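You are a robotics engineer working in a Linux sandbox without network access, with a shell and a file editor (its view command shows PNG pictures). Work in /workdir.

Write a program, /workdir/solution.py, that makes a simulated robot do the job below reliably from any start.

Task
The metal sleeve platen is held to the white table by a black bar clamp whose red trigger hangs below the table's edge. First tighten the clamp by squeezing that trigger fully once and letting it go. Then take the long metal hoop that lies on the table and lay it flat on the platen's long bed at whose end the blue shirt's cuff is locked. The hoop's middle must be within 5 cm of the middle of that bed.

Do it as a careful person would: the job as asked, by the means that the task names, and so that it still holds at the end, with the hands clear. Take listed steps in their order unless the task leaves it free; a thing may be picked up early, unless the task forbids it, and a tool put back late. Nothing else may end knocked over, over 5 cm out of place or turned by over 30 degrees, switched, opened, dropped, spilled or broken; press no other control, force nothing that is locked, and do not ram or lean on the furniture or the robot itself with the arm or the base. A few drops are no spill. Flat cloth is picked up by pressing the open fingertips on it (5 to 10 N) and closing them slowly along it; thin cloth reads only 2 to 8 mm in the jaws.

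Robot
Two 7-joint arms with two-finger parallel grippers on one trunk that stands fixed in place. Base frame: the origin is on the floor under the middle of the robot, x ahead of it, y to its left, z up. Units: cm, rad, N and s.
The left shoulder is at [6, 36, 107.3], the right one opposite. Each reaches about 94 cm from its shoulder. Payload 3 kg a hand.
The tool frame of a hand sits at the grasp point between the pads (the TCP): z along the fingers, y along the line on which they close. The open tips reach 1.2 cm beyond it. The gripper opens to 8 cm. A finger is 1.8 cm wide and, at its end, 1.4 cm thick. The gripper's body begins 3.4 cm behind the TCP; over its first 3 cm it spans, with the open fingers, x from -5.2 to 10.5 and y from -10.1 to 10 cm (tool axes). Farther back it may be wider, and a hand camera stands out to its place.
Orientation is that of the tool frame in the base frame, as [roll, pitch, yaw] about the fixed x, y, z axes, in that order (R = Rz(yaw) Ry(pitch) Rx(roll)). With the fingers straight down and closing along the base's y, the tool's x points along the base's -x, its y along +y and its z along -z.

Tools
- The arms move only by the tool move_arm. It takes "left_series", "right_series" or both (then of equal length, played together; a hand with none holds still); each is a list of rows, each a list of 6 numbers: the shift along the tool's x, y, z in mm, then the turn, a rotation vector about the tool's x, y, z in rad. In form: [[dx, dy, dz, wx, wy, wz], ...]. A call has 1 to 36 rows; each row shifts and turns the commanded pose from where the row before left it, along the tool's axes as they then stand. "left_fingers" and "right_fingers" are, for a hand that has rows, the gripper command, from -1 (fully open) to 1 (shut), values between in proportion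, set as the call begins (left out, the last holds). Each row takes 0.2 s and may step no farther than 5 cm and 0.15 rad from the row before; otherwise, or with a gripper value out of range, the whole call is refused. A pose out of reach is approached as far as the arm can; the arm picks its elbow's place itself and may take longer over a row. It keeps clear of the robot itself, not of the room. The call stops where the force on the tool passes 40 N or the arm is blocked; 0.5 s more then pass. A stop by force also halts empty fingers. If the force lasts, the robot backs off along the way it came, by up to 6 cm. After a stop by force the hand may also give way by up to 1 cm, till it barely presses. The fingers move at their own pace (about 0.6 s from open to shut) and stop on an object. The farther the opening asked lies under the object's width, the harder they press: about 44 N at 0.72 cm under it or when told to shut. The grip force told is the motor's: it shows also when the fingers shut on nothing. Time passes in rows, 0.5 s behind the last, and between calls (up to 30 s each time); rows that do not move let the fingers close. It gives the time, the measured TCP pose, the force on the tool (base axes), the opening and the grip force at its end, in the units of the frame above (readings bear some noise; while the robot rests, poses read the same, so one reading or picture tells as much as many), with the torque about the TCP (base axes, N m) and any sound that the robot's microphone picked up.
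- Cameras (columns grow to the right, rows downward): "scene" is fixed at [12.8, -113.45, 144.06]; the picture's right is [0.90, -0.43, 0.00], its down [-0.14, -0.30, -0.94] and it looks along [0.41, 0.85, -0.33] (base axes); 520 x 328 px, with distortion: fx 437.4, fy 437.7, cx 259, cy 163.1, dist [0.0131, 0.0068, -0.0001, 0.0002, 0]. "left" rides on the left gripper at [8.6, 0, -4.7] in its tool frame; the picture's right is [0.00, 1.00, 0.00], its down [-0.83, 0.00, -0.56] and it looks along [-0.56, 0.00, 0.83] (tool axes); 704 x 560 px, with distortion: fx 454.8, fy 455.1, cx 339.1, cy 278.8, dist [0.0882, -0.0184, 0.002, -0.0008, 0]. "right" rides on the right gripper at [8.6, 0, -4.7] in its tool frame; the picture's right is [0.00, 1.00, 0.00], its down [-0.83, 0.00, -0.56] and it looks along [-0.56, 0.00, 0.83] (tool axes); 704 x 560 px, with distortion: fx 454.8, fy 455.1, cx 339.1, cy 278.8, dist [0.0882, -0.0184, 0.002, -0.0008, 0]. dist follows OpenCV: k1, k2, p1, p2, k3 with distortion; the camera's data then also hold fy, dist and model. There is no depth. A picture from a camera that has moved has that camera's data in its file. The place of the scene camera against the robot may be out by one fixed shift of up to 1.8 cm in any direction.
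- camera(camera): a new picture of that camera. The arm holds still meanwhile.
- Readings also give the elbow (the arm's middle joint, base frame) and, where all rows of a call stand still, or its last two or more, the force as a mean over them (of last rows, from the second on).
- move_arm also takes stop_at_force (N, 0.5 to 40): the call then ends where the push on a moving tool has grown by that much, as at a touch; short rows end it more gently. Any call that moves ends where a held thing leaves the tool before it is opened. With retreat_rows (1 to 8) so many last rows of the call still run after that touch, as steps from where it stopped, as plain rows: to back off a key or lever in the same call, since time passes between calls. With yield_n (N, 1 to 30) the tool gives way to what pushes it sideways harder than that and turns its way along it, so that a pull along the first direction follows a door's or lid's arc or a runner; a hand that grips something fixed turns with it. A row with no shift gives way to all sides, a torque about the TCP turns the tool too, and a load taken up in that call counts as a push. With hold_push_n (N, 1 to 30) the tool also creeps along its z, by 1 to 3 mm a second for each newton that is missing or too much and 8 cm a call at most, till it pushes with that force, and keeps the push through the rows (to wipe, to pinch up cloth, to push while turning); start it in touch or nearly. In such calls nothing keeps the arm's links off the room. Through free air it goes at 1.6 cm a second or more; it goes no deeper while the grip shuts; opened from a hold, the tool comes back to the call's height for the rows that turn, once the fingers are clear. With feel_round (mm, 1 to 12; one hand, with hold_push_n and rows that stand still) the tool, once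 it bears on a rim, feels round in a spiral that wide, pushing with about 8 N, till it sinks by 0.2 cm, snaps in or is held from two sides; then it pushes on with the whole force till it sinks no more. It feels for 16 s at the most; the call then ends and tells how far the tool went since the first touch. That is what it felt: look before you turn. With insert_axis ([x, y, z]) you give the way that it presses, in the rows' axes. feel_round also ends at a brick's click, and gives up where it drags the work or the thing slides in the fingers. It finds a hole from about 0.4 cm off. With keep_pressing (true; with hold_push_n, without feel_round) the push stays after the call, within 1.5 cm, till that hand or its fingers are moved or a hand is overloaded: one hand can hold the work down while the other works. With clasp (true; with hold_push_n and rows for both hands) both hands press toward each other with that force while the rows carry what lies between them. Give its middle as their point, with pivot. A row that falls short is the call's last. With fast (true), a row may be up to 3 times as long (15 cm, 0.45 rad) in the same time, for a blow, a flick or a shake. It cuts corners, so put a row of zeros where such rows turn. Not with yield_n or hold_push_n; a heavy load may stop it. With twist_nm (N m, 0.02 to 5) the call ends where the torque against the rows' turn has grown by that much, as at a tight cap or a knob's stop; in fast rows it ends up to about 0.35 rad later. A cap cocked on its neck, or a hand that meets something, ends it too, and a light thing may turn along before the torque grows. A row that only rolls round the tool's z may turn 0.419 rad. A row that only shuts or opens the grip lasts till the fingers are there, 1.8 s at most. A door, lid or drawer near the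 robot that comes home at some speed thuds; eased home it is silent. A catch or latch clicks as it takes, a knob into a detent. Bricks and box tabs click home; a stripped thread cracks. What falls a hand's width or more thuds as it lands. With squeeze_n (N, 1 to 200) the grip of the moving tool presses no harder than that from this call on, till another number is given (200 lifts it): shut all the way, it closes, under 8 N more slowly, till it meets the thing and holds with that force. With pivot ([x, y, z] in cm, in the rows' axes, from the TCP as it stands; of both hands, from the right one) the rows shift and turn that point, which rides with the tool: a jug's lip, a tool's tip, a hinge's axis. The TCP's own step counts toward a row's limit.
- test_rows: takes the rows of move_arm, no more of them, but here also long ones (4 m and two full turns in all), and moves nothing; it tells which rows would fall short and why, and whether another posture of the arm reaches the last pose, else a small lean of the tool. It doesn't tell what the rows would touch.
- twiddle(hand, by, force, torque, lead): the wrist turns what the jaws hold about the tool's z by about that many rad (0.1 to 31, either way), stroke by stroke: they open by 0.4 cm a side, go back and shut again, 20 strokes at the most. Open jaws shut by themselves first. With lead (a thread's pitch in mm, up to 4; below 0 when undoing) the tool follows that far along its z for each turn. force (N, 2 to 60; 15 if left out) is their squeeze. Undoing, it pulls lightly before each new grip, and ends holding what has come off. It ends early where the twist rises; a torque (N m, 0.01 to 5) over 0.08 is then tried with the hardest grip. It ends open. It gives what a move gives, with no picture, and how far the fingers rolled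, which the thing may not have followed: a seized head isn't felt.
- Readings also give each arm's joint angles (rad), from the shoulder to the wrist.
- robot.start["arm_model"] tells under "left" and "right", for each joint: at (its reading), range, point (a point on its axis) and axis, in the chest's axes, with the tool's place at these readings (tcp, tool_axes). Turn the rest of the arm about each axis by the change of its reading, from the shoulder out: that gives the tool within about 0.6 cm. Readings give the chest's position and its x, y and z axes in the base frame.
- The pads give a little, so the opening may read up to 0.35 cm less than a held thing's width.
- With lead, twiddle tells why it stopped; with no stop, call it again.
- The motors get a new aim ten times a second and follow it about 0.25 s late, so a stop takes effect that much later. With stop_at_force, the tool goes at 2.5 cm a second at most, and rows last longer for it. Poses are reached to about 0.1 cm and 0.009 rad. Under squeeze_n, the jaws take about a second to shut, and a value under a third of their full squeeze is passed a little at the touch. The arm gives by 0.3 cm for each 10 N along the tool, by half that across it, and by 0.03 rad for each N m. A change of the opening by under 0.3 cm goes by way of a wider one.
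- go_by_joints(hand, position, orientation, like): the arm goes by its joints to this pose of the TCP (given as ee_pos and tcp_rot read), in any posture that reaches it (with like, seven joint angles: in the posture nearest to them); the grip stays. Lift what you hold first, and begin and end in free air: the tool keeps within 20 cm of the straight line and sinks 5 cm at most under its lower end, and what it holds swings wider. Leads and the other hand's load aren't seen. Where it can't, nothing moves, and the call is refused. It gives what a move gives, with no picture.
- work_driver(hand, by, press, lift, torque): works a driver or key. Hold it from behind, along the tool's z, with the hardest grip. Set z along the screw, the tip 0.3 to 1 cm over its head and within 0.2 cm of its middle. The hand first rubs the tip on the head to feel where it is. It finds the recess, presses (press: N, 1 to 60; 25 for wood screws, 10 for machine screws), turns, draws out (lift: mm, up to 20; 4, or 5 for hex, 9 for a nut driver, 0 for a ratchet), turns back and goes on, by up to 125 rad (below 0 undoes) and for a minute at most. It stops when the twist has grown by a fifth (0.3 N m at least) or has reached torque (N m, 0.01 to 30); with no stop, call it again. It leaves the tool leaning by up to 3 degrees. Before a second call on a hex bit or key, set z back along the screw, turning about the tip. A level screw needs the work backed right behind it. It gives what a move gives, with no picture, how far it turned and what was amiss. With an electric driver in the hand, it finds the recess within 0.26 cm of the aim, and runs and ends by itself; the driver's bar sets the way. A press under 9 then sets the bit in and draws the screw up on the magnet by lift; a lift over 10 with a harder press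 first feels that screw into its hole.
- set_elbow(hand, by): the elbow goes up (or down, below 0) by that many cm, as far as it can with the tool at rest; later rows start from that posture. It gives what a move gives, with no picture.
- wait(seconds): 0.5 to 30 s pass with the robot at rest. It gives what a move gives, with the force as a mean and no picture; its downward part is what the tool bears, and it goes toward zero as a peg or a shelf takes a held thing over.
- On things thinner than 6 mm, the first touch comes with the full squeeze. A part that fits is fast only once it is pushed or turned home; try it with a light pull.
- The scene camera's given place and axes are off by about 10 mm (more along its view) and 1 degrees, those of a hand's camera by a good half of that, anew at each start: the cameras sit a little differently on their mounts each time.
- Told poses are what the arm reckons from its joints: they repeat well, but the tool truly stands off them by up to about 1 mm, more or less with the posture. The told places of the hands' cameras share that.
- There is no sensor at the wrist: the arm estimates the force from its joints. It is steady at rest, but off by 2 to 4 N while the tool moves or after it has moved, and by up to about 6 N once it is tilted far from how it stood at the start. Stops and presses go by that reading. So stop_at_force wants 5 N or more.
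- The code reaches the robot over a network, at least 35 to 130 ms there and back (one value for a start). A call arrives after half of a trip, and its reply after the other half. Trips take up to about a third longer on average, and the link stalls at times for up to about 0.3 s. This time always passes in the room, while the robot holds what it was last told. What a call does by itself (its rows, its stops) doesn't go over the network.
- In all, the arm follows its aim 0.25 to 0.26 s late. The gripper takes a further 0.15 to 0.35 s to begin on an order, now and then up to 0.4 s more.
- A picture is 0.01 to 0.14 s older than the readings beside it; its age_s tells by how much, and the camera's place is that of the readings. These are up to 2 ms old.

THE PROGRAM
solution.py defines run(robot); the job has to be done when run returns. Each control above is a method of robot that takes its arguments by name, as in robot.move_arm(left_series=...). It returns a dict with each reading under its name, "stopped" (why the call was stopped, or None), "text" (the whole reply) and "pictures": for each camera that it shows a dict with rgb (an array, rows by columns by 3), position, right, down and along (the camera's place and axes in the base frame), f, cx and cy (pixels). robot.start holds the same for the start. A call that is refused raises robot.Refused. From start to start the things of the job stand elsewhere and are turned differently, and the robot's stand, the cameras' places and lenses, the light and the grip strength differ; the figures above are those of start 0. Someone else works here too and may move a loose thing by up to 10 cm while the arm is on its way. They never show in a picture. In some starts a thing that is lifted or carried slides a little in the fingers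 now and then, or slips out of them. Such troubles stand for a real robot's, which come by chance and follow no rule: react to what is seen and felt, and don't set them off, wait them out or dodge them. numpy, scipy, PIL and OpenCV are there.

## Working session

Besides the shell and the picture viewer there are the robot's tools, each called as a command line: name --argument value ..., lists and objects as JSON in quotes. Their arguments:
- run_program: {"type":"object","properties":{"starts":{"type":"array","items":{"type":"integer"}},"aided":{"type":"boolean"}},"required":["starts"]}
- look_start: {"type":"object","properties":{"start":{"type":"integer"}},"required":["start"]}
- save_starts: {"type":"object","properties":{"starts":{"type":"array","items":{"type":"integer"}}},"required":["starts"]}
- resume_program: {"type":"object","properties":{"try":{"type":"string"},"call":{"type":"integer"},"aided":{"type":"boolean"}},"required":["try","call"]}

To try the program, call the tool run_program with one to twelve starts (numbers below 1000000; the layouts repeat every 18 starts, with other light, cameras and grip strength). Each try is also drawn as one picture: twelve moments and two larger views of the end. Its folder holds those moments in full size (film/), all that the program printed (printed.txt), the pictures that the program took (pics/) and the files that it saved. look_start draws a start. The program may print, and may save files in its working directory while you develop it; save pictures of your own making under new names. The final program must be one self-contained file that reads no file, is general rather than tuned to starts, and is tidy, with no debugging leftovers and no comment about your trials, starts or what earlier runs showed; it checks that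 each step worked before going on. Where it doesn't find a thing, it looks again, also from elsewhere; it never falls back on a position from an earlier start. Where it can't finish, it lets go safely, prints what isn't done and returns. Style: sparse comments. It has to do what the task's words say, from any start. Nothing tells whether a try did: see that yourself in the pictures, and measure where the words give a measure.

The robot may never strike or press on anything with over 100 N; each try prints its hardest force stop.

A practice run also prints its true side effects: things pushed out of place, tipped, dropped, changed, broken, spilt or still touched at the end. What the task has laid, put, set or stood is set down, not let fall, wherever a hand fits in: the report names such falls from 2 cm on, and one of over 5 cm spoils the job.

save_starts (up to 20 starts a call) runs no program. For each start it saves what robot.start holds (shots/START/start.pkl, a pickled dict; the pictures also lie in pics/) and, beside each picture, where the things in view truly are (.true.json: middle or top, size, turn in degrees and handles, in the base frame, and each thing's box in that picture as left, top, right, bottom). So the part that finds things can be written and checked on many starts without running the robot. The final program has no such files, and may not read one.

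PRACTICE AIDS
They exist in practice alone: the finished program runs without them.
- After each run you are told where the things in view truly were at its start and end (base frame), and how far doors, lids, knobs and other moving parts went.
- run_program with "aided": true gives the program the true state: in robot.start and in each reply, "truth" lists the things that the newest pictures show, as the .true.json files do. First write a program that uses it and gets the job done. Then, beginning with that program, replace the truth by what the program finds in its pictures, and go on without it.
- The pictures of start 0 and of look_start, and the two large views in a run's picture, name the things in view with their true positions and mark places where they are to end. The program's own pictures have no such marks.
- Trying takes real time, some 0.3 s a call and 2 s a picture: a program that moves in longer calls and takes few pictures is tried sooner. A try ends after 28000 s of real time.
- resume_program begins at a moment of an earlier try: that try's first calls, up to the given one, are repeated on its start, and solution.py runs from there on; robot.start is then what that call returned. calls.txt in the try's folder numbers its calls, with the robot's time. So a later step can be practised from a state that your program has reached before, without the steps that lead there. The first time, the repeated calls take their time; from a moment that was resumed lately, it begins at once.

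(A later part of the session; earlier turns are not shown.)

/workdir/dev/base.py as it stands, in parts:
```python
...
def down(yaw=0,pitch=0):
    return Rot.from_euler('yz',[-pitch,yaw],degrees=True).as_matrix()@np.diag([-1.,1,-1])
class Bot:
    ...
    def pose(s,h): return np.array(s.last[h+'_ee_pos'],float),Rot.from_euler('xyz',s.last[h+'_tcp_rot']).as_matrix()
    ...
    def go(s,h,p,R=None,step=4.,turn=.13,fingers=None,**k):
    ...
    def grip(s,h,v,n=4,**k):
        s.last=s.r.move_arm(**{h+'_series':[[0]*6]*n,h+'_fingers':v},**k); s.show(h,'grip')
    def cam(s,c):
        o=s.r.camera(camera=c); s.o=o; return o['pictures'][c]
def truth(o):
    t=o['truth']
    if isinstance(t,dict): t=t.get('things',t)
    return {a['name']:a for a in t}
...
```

```bash
cd /workdir; cat > dev/e7.py <<'E'
def show(s,h,tag=''):
    l=s.last; T=truth(l); t=T.get('sleeve hoop',{})
    print(l[h+'_ee_pos'],'F',l[h+'_force'],'T',l[h+'_wrist_torque'],'gap',l[h+'_finger_gap'],l[h+'_grip_force'],[t.get(k) for k in('centre','yaw','tilt','foot_top_z')],l['stopped'] or '',l.get('heard') or '')
Bot.show=show
def run(robot):
    b=Bot(robot); T=truth(robot.start); bed=np.array(T['first sleeve bed']['top'])
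    b.go('left',[bed[0]-25,bed[1]+26,122],down(-35))
    def grasp(T):
        h=T['sleeve hoop']; yaw=(h['yaw']+90)%180-90; off=np.array([1.5 if abs(h['yaw'])<90 else -1.5,-5.75,0])
        return np.r_[h['centre'][:2],91.4]+Rot.from_euler('z',yaw,degrees=True).apply(off),down(yaw,18),off
    p,R,off=grasp(T)
    b.go('right',p+[-2,0,10],R); b.cam('right'); p,R,off=grasp(truth(b.o))
    b.go('right',p+[0,0,2],R)
    b.go('right',p+[0,0,-.5],R,step=.2,stop_at_force=6)
    p=b.pose('right')[0]+[0,0,.1]; b.go('right',p,R); b.grip('right',1,6); b.cam('right')
    b.go('right',p+[0,0,2],R,step=.5)
    b.go('right',p+[-2,0,11],R,step=1.5); b.cam('scene')
    g=bed+off+[0,0,1.5+p[2]-90]
    b.go('right',g+[0,0,2.7],down(0,18),step=2.5); b.cam('left'); b.cam('right')
    b.go('right',g+[0,0,-1],down(0,18),step=.2,stop_at_force=8); b.cam('scene')
    b.grip('right',-.2,6)
    b.go('right',g+[-3,0,8],down(0,18),step=1.5)
    b.go('right',[bed[0]-25,bed[1]-12,122],down(20)); b.cam('left'); b.cam('right');b.cam('scene')
E
cat dev/base.py dev/e7.py > solution.py
```

```text
(no output)
```

run_program --starts '[1,15]' --aided true

```text
start 1: the program ran to its end; ended at 36 s after 22 calls; force stops 0; side effects: none; picture: runs/010_start1/film.png
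truly, at the start (base frame, cm): clamp trigger middle [48.7, 24.6, 69.1], turned to -0.0 degrees (shut 0.0, open 24.0); sleeve hoop middle [81.2, -38.7, 90.6], turned -8.0 degrees; first sleeve bed top [74.3, 4.2, 96.8], turned 0.0 degrees; bar clamp middle [62.2, 24.6, 79.1], turned 0.0 degrees; sleeve platen middle [77.3, 24.1, 94.1], turned 0.0 degrees; clamp release button middle [54.3, 22.4, 80.6], slid to -0.0 (shut 0.0, open 0.6); clamp jaw middle [55.9, 24.6, 77.4], slid to 0.05 (shut 0.0, open -10.5)
truly, at the end (base frame, cm): clamp trigger middle [48.7, 24.6, 69.1], turned to -0.0 degrees (shut 0.0, open 24.0); sleeve hoop middle [81.0, -37.5, 90.6], turned -10.0 degrees; first sleeve bed top [74.4, 4.2, 96.8], turned 0.0 degrees; bar clamp middle [62.2, 24.6, 79.1], turned 0.0 degrees; sleeve platen middle [77.3, 24.1, 94.1], turned 0.0 degrees; clamp release button middle [54.3, 22.3, 80.6], slid to -0.0 (shut 0.0, open 0.6)
truly, parts that move: clamp trigger turns from 0 (shut) to 24 (open) degrees: -0 at the start, -0 to -0 on the way, -0 at the end; clamp release button slides from 0 (shut) to 6 (open) mm: -0 at the start, -0 to -0 on the way, -0 at the end; clamp jaw slides from 0 (shut) to -105 (open) mm: 0.5 at the start, 0.5 to 0.5 on the way, 0.5 at the end; first cuff lock turns from 0 (shut) to 100 (open) degrees: 0.7 at the start, 0.7 to 0.7 on the way, 0.7 at the end
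[49.22, 30.13, 122.0] F [1.6, -1.6, -1.1] T [0.11, 0.14, 0.24] gap 8.0 0.0 [[81.2, -38.7, 90.6], -8.0, 0, [90.0, 91.1]]  
[79.87, -44.53, 101.44] F [1.1, -0.1, -0.2] T [-0.12, 0.09, 0.11] gap 8.0 0.1 [[81.2, -38.7, 90.6], -8.0, 0, [90.0, 91.1]]  
[81.91, -44.57, 93.43] F [1.1, -0.3, -1.8] T [-0.07, -0.12, -0.05] gap 8.0 0.0 [[81.2, -38.7, 90.6], -8.0, 0, [90.0, 91.1]]  
[81.89, -44.57, 91.51] F [0.2, -0.3, -0.1] T [-0.15, -0.09, 0.04] gap 8.0 0.1 [[81.2, -38.7, 90.6], -8.0, 0, [90.0, 91.1]] stopped in row 13 (right hand): the force on the tool changed by as much as was asked; the commanded pose now lies on the row's line, as far along as the tool got 
[81.88, -44.55, 91.58] F [0.4, -0.8, -0.8] T [-0.05, -0.09, 0.04] gap 8.0 0.0 [[81.2, -38.7, 90.6], -8.0, 0, [90.0, 91.1]]  
[81.88, -44.57, 91.59] F [0.9, -1.4, -0.6] T [-0.42, 0.01, -0.2] gap 3.49 28.4 [[81.2, -38.7, 90.6], -8.0, 0, [90.0, 91.2]]  
[81.83, -44.62, 93.51] F [0.8, -1.3, -8.8] T [-0.4, -0.05, -0.08] gap 3.5 27.6 [[81.2, -38.7, 92.1], -8.0, 3, [90.4, 93.9]]  
[81.25, -44.54, 97.45] F [0.7, -0.5, -0.9] T [-0.01, -0.09, -0.05] gap 0.0 21.9 [[81.0, -37.5, 90.6], -10.0, 0, [90.0, 91.2]] stopped in row 4 (right hand): the held thing left the tool; the commanded pose is now the measured one 
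[75.67, -1.58, 102.45] F [1.5, -0.6, 0.6] T [-0.02, 0.16, -0.11] gap 0.0 21.7 [[81.0, -37.5, 90.6], -10.0, 0, [90.0, 91.2]]  
[75.72, -1.57, 98.71] F [2.0, 0.3, -1.0] T [-0.11, 0.02, 0.1] gap 0.0 22.0 [[81.0, -37.5, 90.6], -10.0, 0, [90.0, 91.2]]  
[75.8, -2.94, 98.75] F [-9.7, -25.5, 2.2] T [-0.09, 0.15, 0.27] gap 4.34 0.0 [[81.0, -37.5, 90.6], -10.0, 0, [90.0, 91.2]]  
[72.73, -1.57, 107.72] F [0.3, -0.8, -2.1] T [0.21, -0.04, -0.16] gap 4.82 0.1 [[81.0, -37.5, 90.6], -10.0, 0, [90.0, 91.2]]  
[49.19, -7.86, 121.73] F [0.7, -0.6, -1.6] T [0.1, 0.09, -0.1] gap 4.82 0.1 [[81.0, -37.5, 90.6], -10.0, 0, [90.0, 91.2]]

start 15: the program ran to its end; ended at 35 s after 22 calls; force stops 0; side effects: none; picture: runs/010_start15/film.png
truly, at the start (base frame, cm): clamp trigger middle [53.7, 19.6, 69.1], turned to -0.0 degrees (shut 0.0, open 24.0); sleeve hoop middle [84.6, -28.5, 90.6], turned 179.0 degrees; first sleeve bed top [79.3, -0.8, 96.8], turned 0.0 degrees; bar clamp middle [67.2, 19.6, 79.1], turned 0.0 degrees; sleeve platen middle [82.3, 19.1, 94.1], turned 0.0 degrees
truly, at the end (base frame, cm): clamp trigger middle [53.7, 19.6, 69.1], turned to -0.0 degrees (shut 0.0, open 24.0); sleeve hoop middle [84.2, -28.3, 90.6], turned 178.0 degrees; first sleeve bed top [79.3, -0.8, 96.8], turned 0.0 degrees; bar clamp middle [67.2, 19.6, 79.1], turned 0.0 degrees; sleeve platen middle [82.3, 19.1, 94.1], turned 0.0 degrees; clamp release button middle [59.3, 17.4, 80.6], slid to -0.0 (shut 0.0, open 0.6)
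truly, parts that move: clamp trigger turns from 0 (shut) to 24 (open) degrees: -0 at the start, -0 to -0 on the way, -0 at the end; clamp release button slides from 0 (shut) to 6 (open) mm: -0 at the start, -0 to -0 on the way, -0 at the end; first cuff lock turns from 0 (shut) to 100 (open) degrees: 0.7 at the start, 0.7 to 0.7 on the way, 0.7 at the end; clamp jaw slides from 0 (shut) to -105 (open) mm: 0.5 at the start, 0.5 to 0.5 on the way, 0.5 at the end
[54.24, 25.21, 122.04] F [-0.6, -0.1, -0.5] T [0.07, -0.07, 0.12] gap 8.0 0.0 [[84.6, -28.5, 90.6], 179.0, 0, [90.0, 91.1]]  
[81.0, -34.23, 101.48] F [0.6, 0.9, 1.4] T [-0.06, 0.1, -0.24] gap 8.0 0.1 [[84.6, -28.5, 90.6], 179.0, 0, [90.0, 91.1]]  
[83.02, -34.25, 93.39] F [0.6, 0.8, 0.8] T [0.09, 0.07, -0.14] gap 8.0 0.1 [[84.6, -28.5, 90.6], 179.0, 0, [90.0, 91.1]]  
[83.0, -34.25, 91.44] F [-0.5, 0.7, 3.1] T [0.05, 0.04, 0.05] gap 8.0 0.0 [[84.6, -28.5, 90.6], 179.0, 0, [90.0, 91.1]] stopped in row 13 (right hand): the force on the tool changed by as much as was asked; the commanded pose now lies on the row's line, as far along as the tool got 
[82.99, -34.25, 91.52] F [-0.8, 1.2, 0.1] T [-0.12, -0.17, -0.08] gap 8.0 0.1 [[84.6, -28.5, 90.6], 179.0, 0, [90.0, 91.1]]  
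[82.98, -34.22, 91.52] F [0.0, 1.8, -0.6] T [-0.01, -0.01, -0.08] gap 3.5 21.1 [[84.6, -28.5, 90.6], 179.0, 0, [90.0, 91.1]]  
[82.97, -34.16, 93.37] F [0.5, 1.8, -5.7] T [-0.14, 0.04, -0.25] gap 3.56 20.9 [[84.6, -28.5, 91.5], 179.0, 7, [90.0, 93.0]]  
[82.32, -34.23, 97.11] F [-0.2, 0.0, 0.6] T [0.01, 0.02, -0.1] gap 0.0 16.4 [[84.2, -28.3, 90.6], 178.0, 0, [90.0, 91.1]] stopped in row 4 (right hand): the held thing left the tool; the commanded pose is now the measured one 
[77.81, -6.61, 102.57] F [0.8, 1.7, 1.7] T [-0.1, -0.04, -0.3] gap 0.0 16.4 [[84.2, -28.3, 90.6], 178.0, 0, [90.0, 91.1]]  
[77.81, -6.53, 98.78] F [0.4, 1.3, 0.6] T [-0.09, 0.03, -0.11] gap 0.0 16.8 [[84.2, -28.3, 90.6], 178.0, 0, [90.0, 91.1]]  
[77.84, -7.92, 98.81] F [-10.7, -23.8, 3.9] T [0.0, 0.24, 0.14] gap 4.26 0.0 [[84.2, -28.3, 90.6], 178.0, 0, [90.0, 91.1]]  
[74.79, -6.61, 107.79] F [0.0, 0.2, 1.6] T [0.11, -0.05, -0.18] gap 4.83 0.0 [[84.2, -28.3, 90.6], 178.0, 0, [90.0, 91.1]]  
[54.21, -12.8, 122.0] F [-0.1, -0.2, 0.5] T [0.04, 0.0, -0.06] gap 4.83 0.1 [[84.2, -28.3, 90.6], 178.0, 0, [90.0, 91.1]]
```

```bash
cd /workdir; cat runs/010_start15/calls.txt | head -10; ls runs/010_start15/pics/*.png runs/010_start15/film; python - <<'E'
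s=open('dev/e7.py').read()
a=s.index("def run")
s=s[:a]+'''def run(robot):
    b=Bot(robot); b.last=robot.wait(seconds=.5); p,R=b.pose('right')
    b.go('right',p+[0,0,-.05],R); b.grip('right',1,6); b.cam('right')
    for z in (.3,.6,1,1.5,2,2,2,2.5,3,4,5,6,7,8):
        b.go('right',p+[0,0,z],R,step=.25)
        if b.last['stopped']: break
        if z in(3,): b.cam('right'); b.cam('scene')
'''
open('dev/e8.py','w').write(s)
E
cat dev/base.py dev/e8.py > solution.py
```

```text
1 1.6 s move_arm
2 4.2 s move_arm
3 4.4 s camera
4 5.8 s move_arm
5 9.0 s move_arm
6 9.8 s move_arm
7 12.3 s move_arm
8 12.4 s camera
9 13.8 s move_arm
10 15.4 s move_arm
runs/010_start15/pics/000_left.png
runs/010_start15/pics/000_right.png
runs/010_start15/pics/000_scene.png
runs/010_start15/pics/003_right.png
runs/010_start15/pics/010_right.png
runs/010_start15/pics/013_scene.png
runs/010_start15/pics/015_left.png
runs/010_start15/pics/016_right.png
runs/010_start15/pics/019_scene.png
runs/010_start15/pics/024_left.png
runs/010_start15/pics/025_right.png
runs/010_start15/pics/026_scene.png

runs/010_start15/film:
00_0s.png
01_6s.png
02_6s.png
03_12s.png
04_16s.png
05_23s.png
06_23s.png
07_23s.png
08_30s.png
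09_35s.png
10_35s.png
11_35s.png
```

resume_program --try "010_start15" --call 5 --aided true

```text
start 15: the program ran to its end; ended at 25 s after 16 calls; force stops 0; side effects: none; picture: runs/011_start15/film.png
truly, at the start (base frame, cm): clamp trigger middle [53.7, 19.6, 69.1], turned to -0.0 degrees (shut 0.0, open 24.0); sleeve hoop middle [84.6, -28.5, 90.6], turned 179.0 degrees; first sleeve bed top [79.3, -0.8, 96.8], turned 0.0 degrees; bar clamp middle [67.2, 19.6, 79.1], turned 0.0 degrees; sleeve platen middle [82.3, 19.1, 94.1], turned 0.0 degrees
truly, at the end (base frame, cm): clamp trigger middle [53.7, 19.6, 69.1], turned to -0.0 degrees (shut 0.0, open 24.0); sleeve hoop middle [84.7, -27.9, 90.6], turned 178.0 degrees; first sleeve bed top [79.3, -0.8, 96.8], turned 0.0 degrees; bar clamp middle [67.2, 19.6, 79.1], turned 0.0 degrees; sleeve platen middle [82.3, 19.1, 94.1], turned 0.0 degrees; clamp release button middle [59.3, 17.4, 80.6], slid to -0.0 (shut 0.0, open 0.6); first cuff lock middle [109.1, -0.2, 95.9], turned to 0.7 degrees (shut 0.0, open 100.0)
truly, parts that move: clamp trigger turns from 0 (shut) to 24 (open) degrees: -0 at the start, -0 to -0 on the way, -0 at the end; clamp release button slides from 0 (shut) to 6 (open) mm: -0 at the start, -0 to -0 on the way, -0 at the end; first cuff lock turns from 0 (shut) to 100 (open) degrees: 0.7 at the start, 0.7 to 0.7 on the way, 0.7 at the end
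[83.01, -34.26, 91.44] F [-0.9, 1.1, 4.2] T [0.03, 0.03, -0.11] gap 8.0 0.0 [[84.6, -28.5, 90.6], 179.0, 0, [90.0, 91.1]]  
[82.95, -34.18, 91.44] F [0.5, 2.7, 3.9] T [0.17, 0.14, 0.02] gap 3.5 21.4 [[84.6, -28.5, 90.6], 179.0, 0, [90.0, 91.2]]  
[82.92, -34.19, 91.46] F [0.3, 0.5, -4.0] T [-0.09, -0.07, -0.13] gap 3.5 21.0 [[84.6, -28.5, 90.6], 179.0, 0, [90.0, 91.2]]  
[82.99, -34.23, 91.82] F [-0.3, 0.5, -6.3] T [-0.21, 0.23, -0.14] gap 3.5 20.9 [[84.6, -28.5, 90.8], 179.0, 1, [90.0, 91.5]]  
[83.0, -34.27, 92.42] F [-0.4, 0.7, -6.0] T [-0.15, 0.15, -0.16] gap 3.54 20.9 [[84.6, -28.6, 91.1], 179.0, 4, [90.0, 92.1]]  
[83.0, -34.24, 92.88] F [-0.1, 0.9, -5.6] T [-0.25, 0.11, -0.21] gap 3.56 21.1 [[84.6, -28.6, 91.3], 179.0, 5, [90.0, 92.6]]  
[82.98, -34.23, 93.45] F [1.6, 0.4, -6.3] T [-0.14, 0.1, -0.18] gap 3.59 21.4 [[84.6, -28.6, 91.6], 179.0, 8, [90.0, 93.1]]  
[82.97, -34.23, 93.46] F [1.6, 0.5, -4.9] T [-0.25, 0.1, -0.22] gap 3.59 20.8 [[84.6, -28.6, 91.6], 179.0, 8, [90.0, 93.1]]  
[82.97, -34.23, 93.45] F [1.9, 0.3, -4.9] T [-0.2, 0.14, -0.18] gap 3.59 20.5 [[84.6, -28.6, 91.6], 179.0, 8, [90.0, 93.1]]  
[82.99, -34.21, 93.94] F [-0.8, 1.0, -5.6] T [-0.19, -0.03, -0.18] gap 3.61 20.9 [[84.6, -28.6, 91.8], 179.0, 10, [90.0, 93.6]]  
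[82.97, -34.24, 94.45] F [0.1, 0.6, -5.1] T [-0.13, 0.15, -0.17] gap 3.61 21.2 [[84.6, -28.6, 92.0], 179.0, 11, [90.0, 94.1]]  
[83.03, -34.11, 95.78] F [-0.2, 1.5, 1.0] T [-0.09, 0.05, -0.13] gap 0.0 14.3 [[84.7, -27.9, 90.6], 178.0, 0, [90.0, 91.2]] stopped in row 4 (right hand): the held thing left the tool; the commanded pose is now the measured one
```

```bash
cd /workdir; ls; ls dev runs; cat dev/base.py; echo ------; cat dev/e6.py; echo ------; cat dev/e8.py
```

```text
dev
pics
runs
shots
solution.py
start0
dev:
a.py
base.py
cal.pkl
cal.py
e1.py
e2.py
e3.py
e4.py
e5.py
e6.py
e7.py
e8.py
kin.py
m0.png
m1.png
m2.png
mont.py
o.png
o2.png
shape.pkl
shape.py
sheet.py
tab.py
u.py

runs:
002_start1
003_start1
004_start2
005_start2
006_start2
007_start0
007_start11
007_start12
007_start15
007_start3
007_start4
007_start7
007_start9
008_start0
008_start15
009_start15
010_start1
010_start15
011_start15
import numpy as np, cv2, pickle
from scipy.spatial.transform import Rotation as Rot
np.set_printoptions(precision=2,suppress=True,linewidth=200)
def frame(z,y):
    z=np.array(z,float); z/=np.linalg.norm(z)
    y=np.array(y,float); y=y-z*(y@z); y/=np.linalg.norm(y)
    return np.c_[np.cross(y,z),y,z]
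def down(yaw=0,pitch=0):
    return Rot.from_euler('yz',[-pitch,yaw],degrees=True).as_matrix()@np.diag([-1.,1,-1])
class Bot:
    def __init__(s,r): s.r=r; s.last=r.start; s.aim={}
    def pose(s,h): return np.array(s.last[h+'_ee_pos'],float),Rot.from_euler('xyz',s.last[h+'_tcp_rot']).as_matrix()
    def rows(s,h,wps,step=4.,turn=.13):
        p,R=s.aim.get(h) or s.pose(h); rows=[]
        for p1,R1 in wps:
            p1=np.array(p1,float)
            if R1 is None: R1=R
            w=Rot.from_matrix(R.T@R1).as_rotvec()
            n=int(max(1,np.ceil(np.linalg.norm(p1-p)/step),np.ceil(np.linalg.norm(w)/turn)))
            for i in range(n):
                Ri=R@Rot.from_rotvec(w*i/n).as_matrix()
                rows.append([float(v) for v in np.r_[10*Ri.T@(p1-p)/n,w/n]])
            p,R=p1,R1
        return rows
    def show(s,h,tag=''):
        l=s.last
        print(tag,'t',l['t'],h,l[h+'_ee_pos'],l[h+'_tcp_rot'],'F',l[h+'_force'],'T',l[h+'_wrist_torque'],'gap',l[h+'_finger_gap'],l[h+'_grip_force'],'q',l[h+'_joint angles'],'el',l[h+'_elbow'],l['stopped'],[ (k,v) for k,v in l.items() if 'sound' in k or 'heard' in k])
    def go(s,h,p,R=None,step=4.,turn=.13,fingers=None,**k):
        rows=s.rows(h,[(p,R)],step,turn)
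        if fingers is not None: k[h+'_fingers']=fingers
        for i in range(0,len(rows),36):
            s.last=s.r.move_arm(**{h+'_series':rows[i:i+36]},**k)
            if s.last['stopped']: break
        R=R if R is not None else (s.aim.get(h) or s.pose(h))[1]
        s.aim[h]=None if s.last['stopped'] or np.linalg.norm(s.pose(h)[0]-p)>2 else (np.array(p,float),R)
        s.show(h,'go '+str(np.array(p,float)))
    def joints(s,h,p,R,like):
        s.last=s.r.go_by_joints(hand=h,position=[float(v) for v in p],orientation=[float(v) for v in Rot.from_matrix(R).as_euler('xyz')],like=list(like)); s.aim[h]=None; s.show(h,'joints')
    def grip(s,h,v,n=4,**k):
        s.last=s.r.move_arm(**{h+'_series':[[0]*6]*n,h+'_fingers':v},**k); s.show(h,'grip')
    def cam(s,c):
        o=s.r.camera(camera=c); s.o=o; return o['pictures'][c]
def truth(o):
    t=o['truth']
    if isinstance(t,dict): t=t.get('things',t)
    return {a['name']:a for a in t}
def side(yaw,slope=19.5,roll=0):
    s=np.radians(slope); n=np.array([-np.sin(s),0,np.cos(s)]); u=np.array([np.cos(s),0,np.sin(s)])
    z=u*np.cos(np.radians(yaw))+np.array([0,1,0])*np.sin(np.radians(yaw))
    return Rot.from_rotvec(u*np.radians(-roll)).as_matrix()@frame(z,n)
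------
def show(s,h,tag=''):
    l=s.last; T=truth(l); t=T.get('clamp trigger',{})
    p,R=s.pose(h); m=l[h+'_wrist_torque'][1]+np.cross(p-s.piv,l[h+'_force'])[1]/100
    print(tag[:4],'F',l[h+'_force'],'Ty',l[h+'_wrist_torque'][1],'M',round(m,2),'gap',l[h+'_finger_gap'],l[h+'_grip_force'],'ang',t.get('now'),'tool',round(np.degrees(Rot.from_matrix(R@s.R0.T).as_rotvec()[1]),1),round(np.degrees(np.arctan2(p[2]-s.piv[2],s.piv[0]-p[0]))+20,1),'q1',l[h+'_joint angles'][0],l['stopped'] or '',l.get('heard') or '')
Bot.show=show
def spin(R,a): return R@Rot.from_euler('z',a,degrees=True).as_matrix()
def run(robot):
    b=Bot(robot); T=truth(robot.start)
    piv=b.piv=np.array(T['clamp trigger']['pivot'])
    R0=b.R0=spin(side(-72,20),90+34.3)
    b.joints('left',piv+[-20,38,42],spin(side(-50,0,-30),150),[-1.5,-.27,.3,2.35,.8,1.9,-.8])
    b.joints('left',piv+[-20,36,7],spin(side(-60),135),[-1.55,1.05,.35,2,.7,1.7,-.8])
    b.joints('left',piv+[-12,12,0],spin(side(-60),135),[-1.5,1.35,.6,2.35,.9,1.,-1]); b.cam('left')
    p0=piv-6.9*np.array([np.cos(.35),0,np.sin(.35)])
    Ro=spin(R0,13)
    b.go('left',p0-5*R0[:,2],Ro,fingers=1-6/4); b.cam('left')
    b.go('left',p0,Ro,step=.7,stop_at_force=8); b.cam('left')
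    if b.last['stopped']: return
    b.go('left',p0,R0,turn=.05)
    def at(th):
        Q=Rot.from_euler('y',th,degrees=True).as_matrix(); return piv+Q@(p0-piv),Q@R0
    for th in(6,12,18,24,27,30,32,34,36,38,40):
        b.go('left',*at(th),turn=.03)
        if b.last['stopped'] or abs(b.last['left_wrist_torque'][1])>4.6: break
    b.cam('left')
    for t in(24,12,0): b.go('left',*at(t),turn=.05)
    b.go('left',p0,Ro); b.go('left',p0-5*R0[:,2],Ro,step=1); b.cam('left')
------
def show(s,h,tag=''):
    l=s.last; T=truth(l); t=T.get('sleeve hoop',{})
    print(l[h+'_ee_pos'],'F',l[h+'_force'],'T',l[h+'_wrist_torque'],'gap',l[h+'_finger_gap'],l[h+'_grip_force'],[t.get(k) for k in('centre','yaw','tilt','foot_top_z')],l['stopped'] or '',l.get('heard') or '')
Bot.show=show
def run(robot):
    b=Bot(robot); b.last=robot.wait(seconds=.5); p,R=b.pose('right')
    b.go('right',p+[0,0,-.05],R); b.grip('right',1,6); b.cam('right')
    for z in (.3,.6,1,1.5,2,2,2,2.5,3,4,5,6,7,8):
        b.go('right',p+[0,0,z],R,step=.25)
        if b.last['stopped']: break
        if z in(3,): b.cam('right'); b.cam('scene')
```

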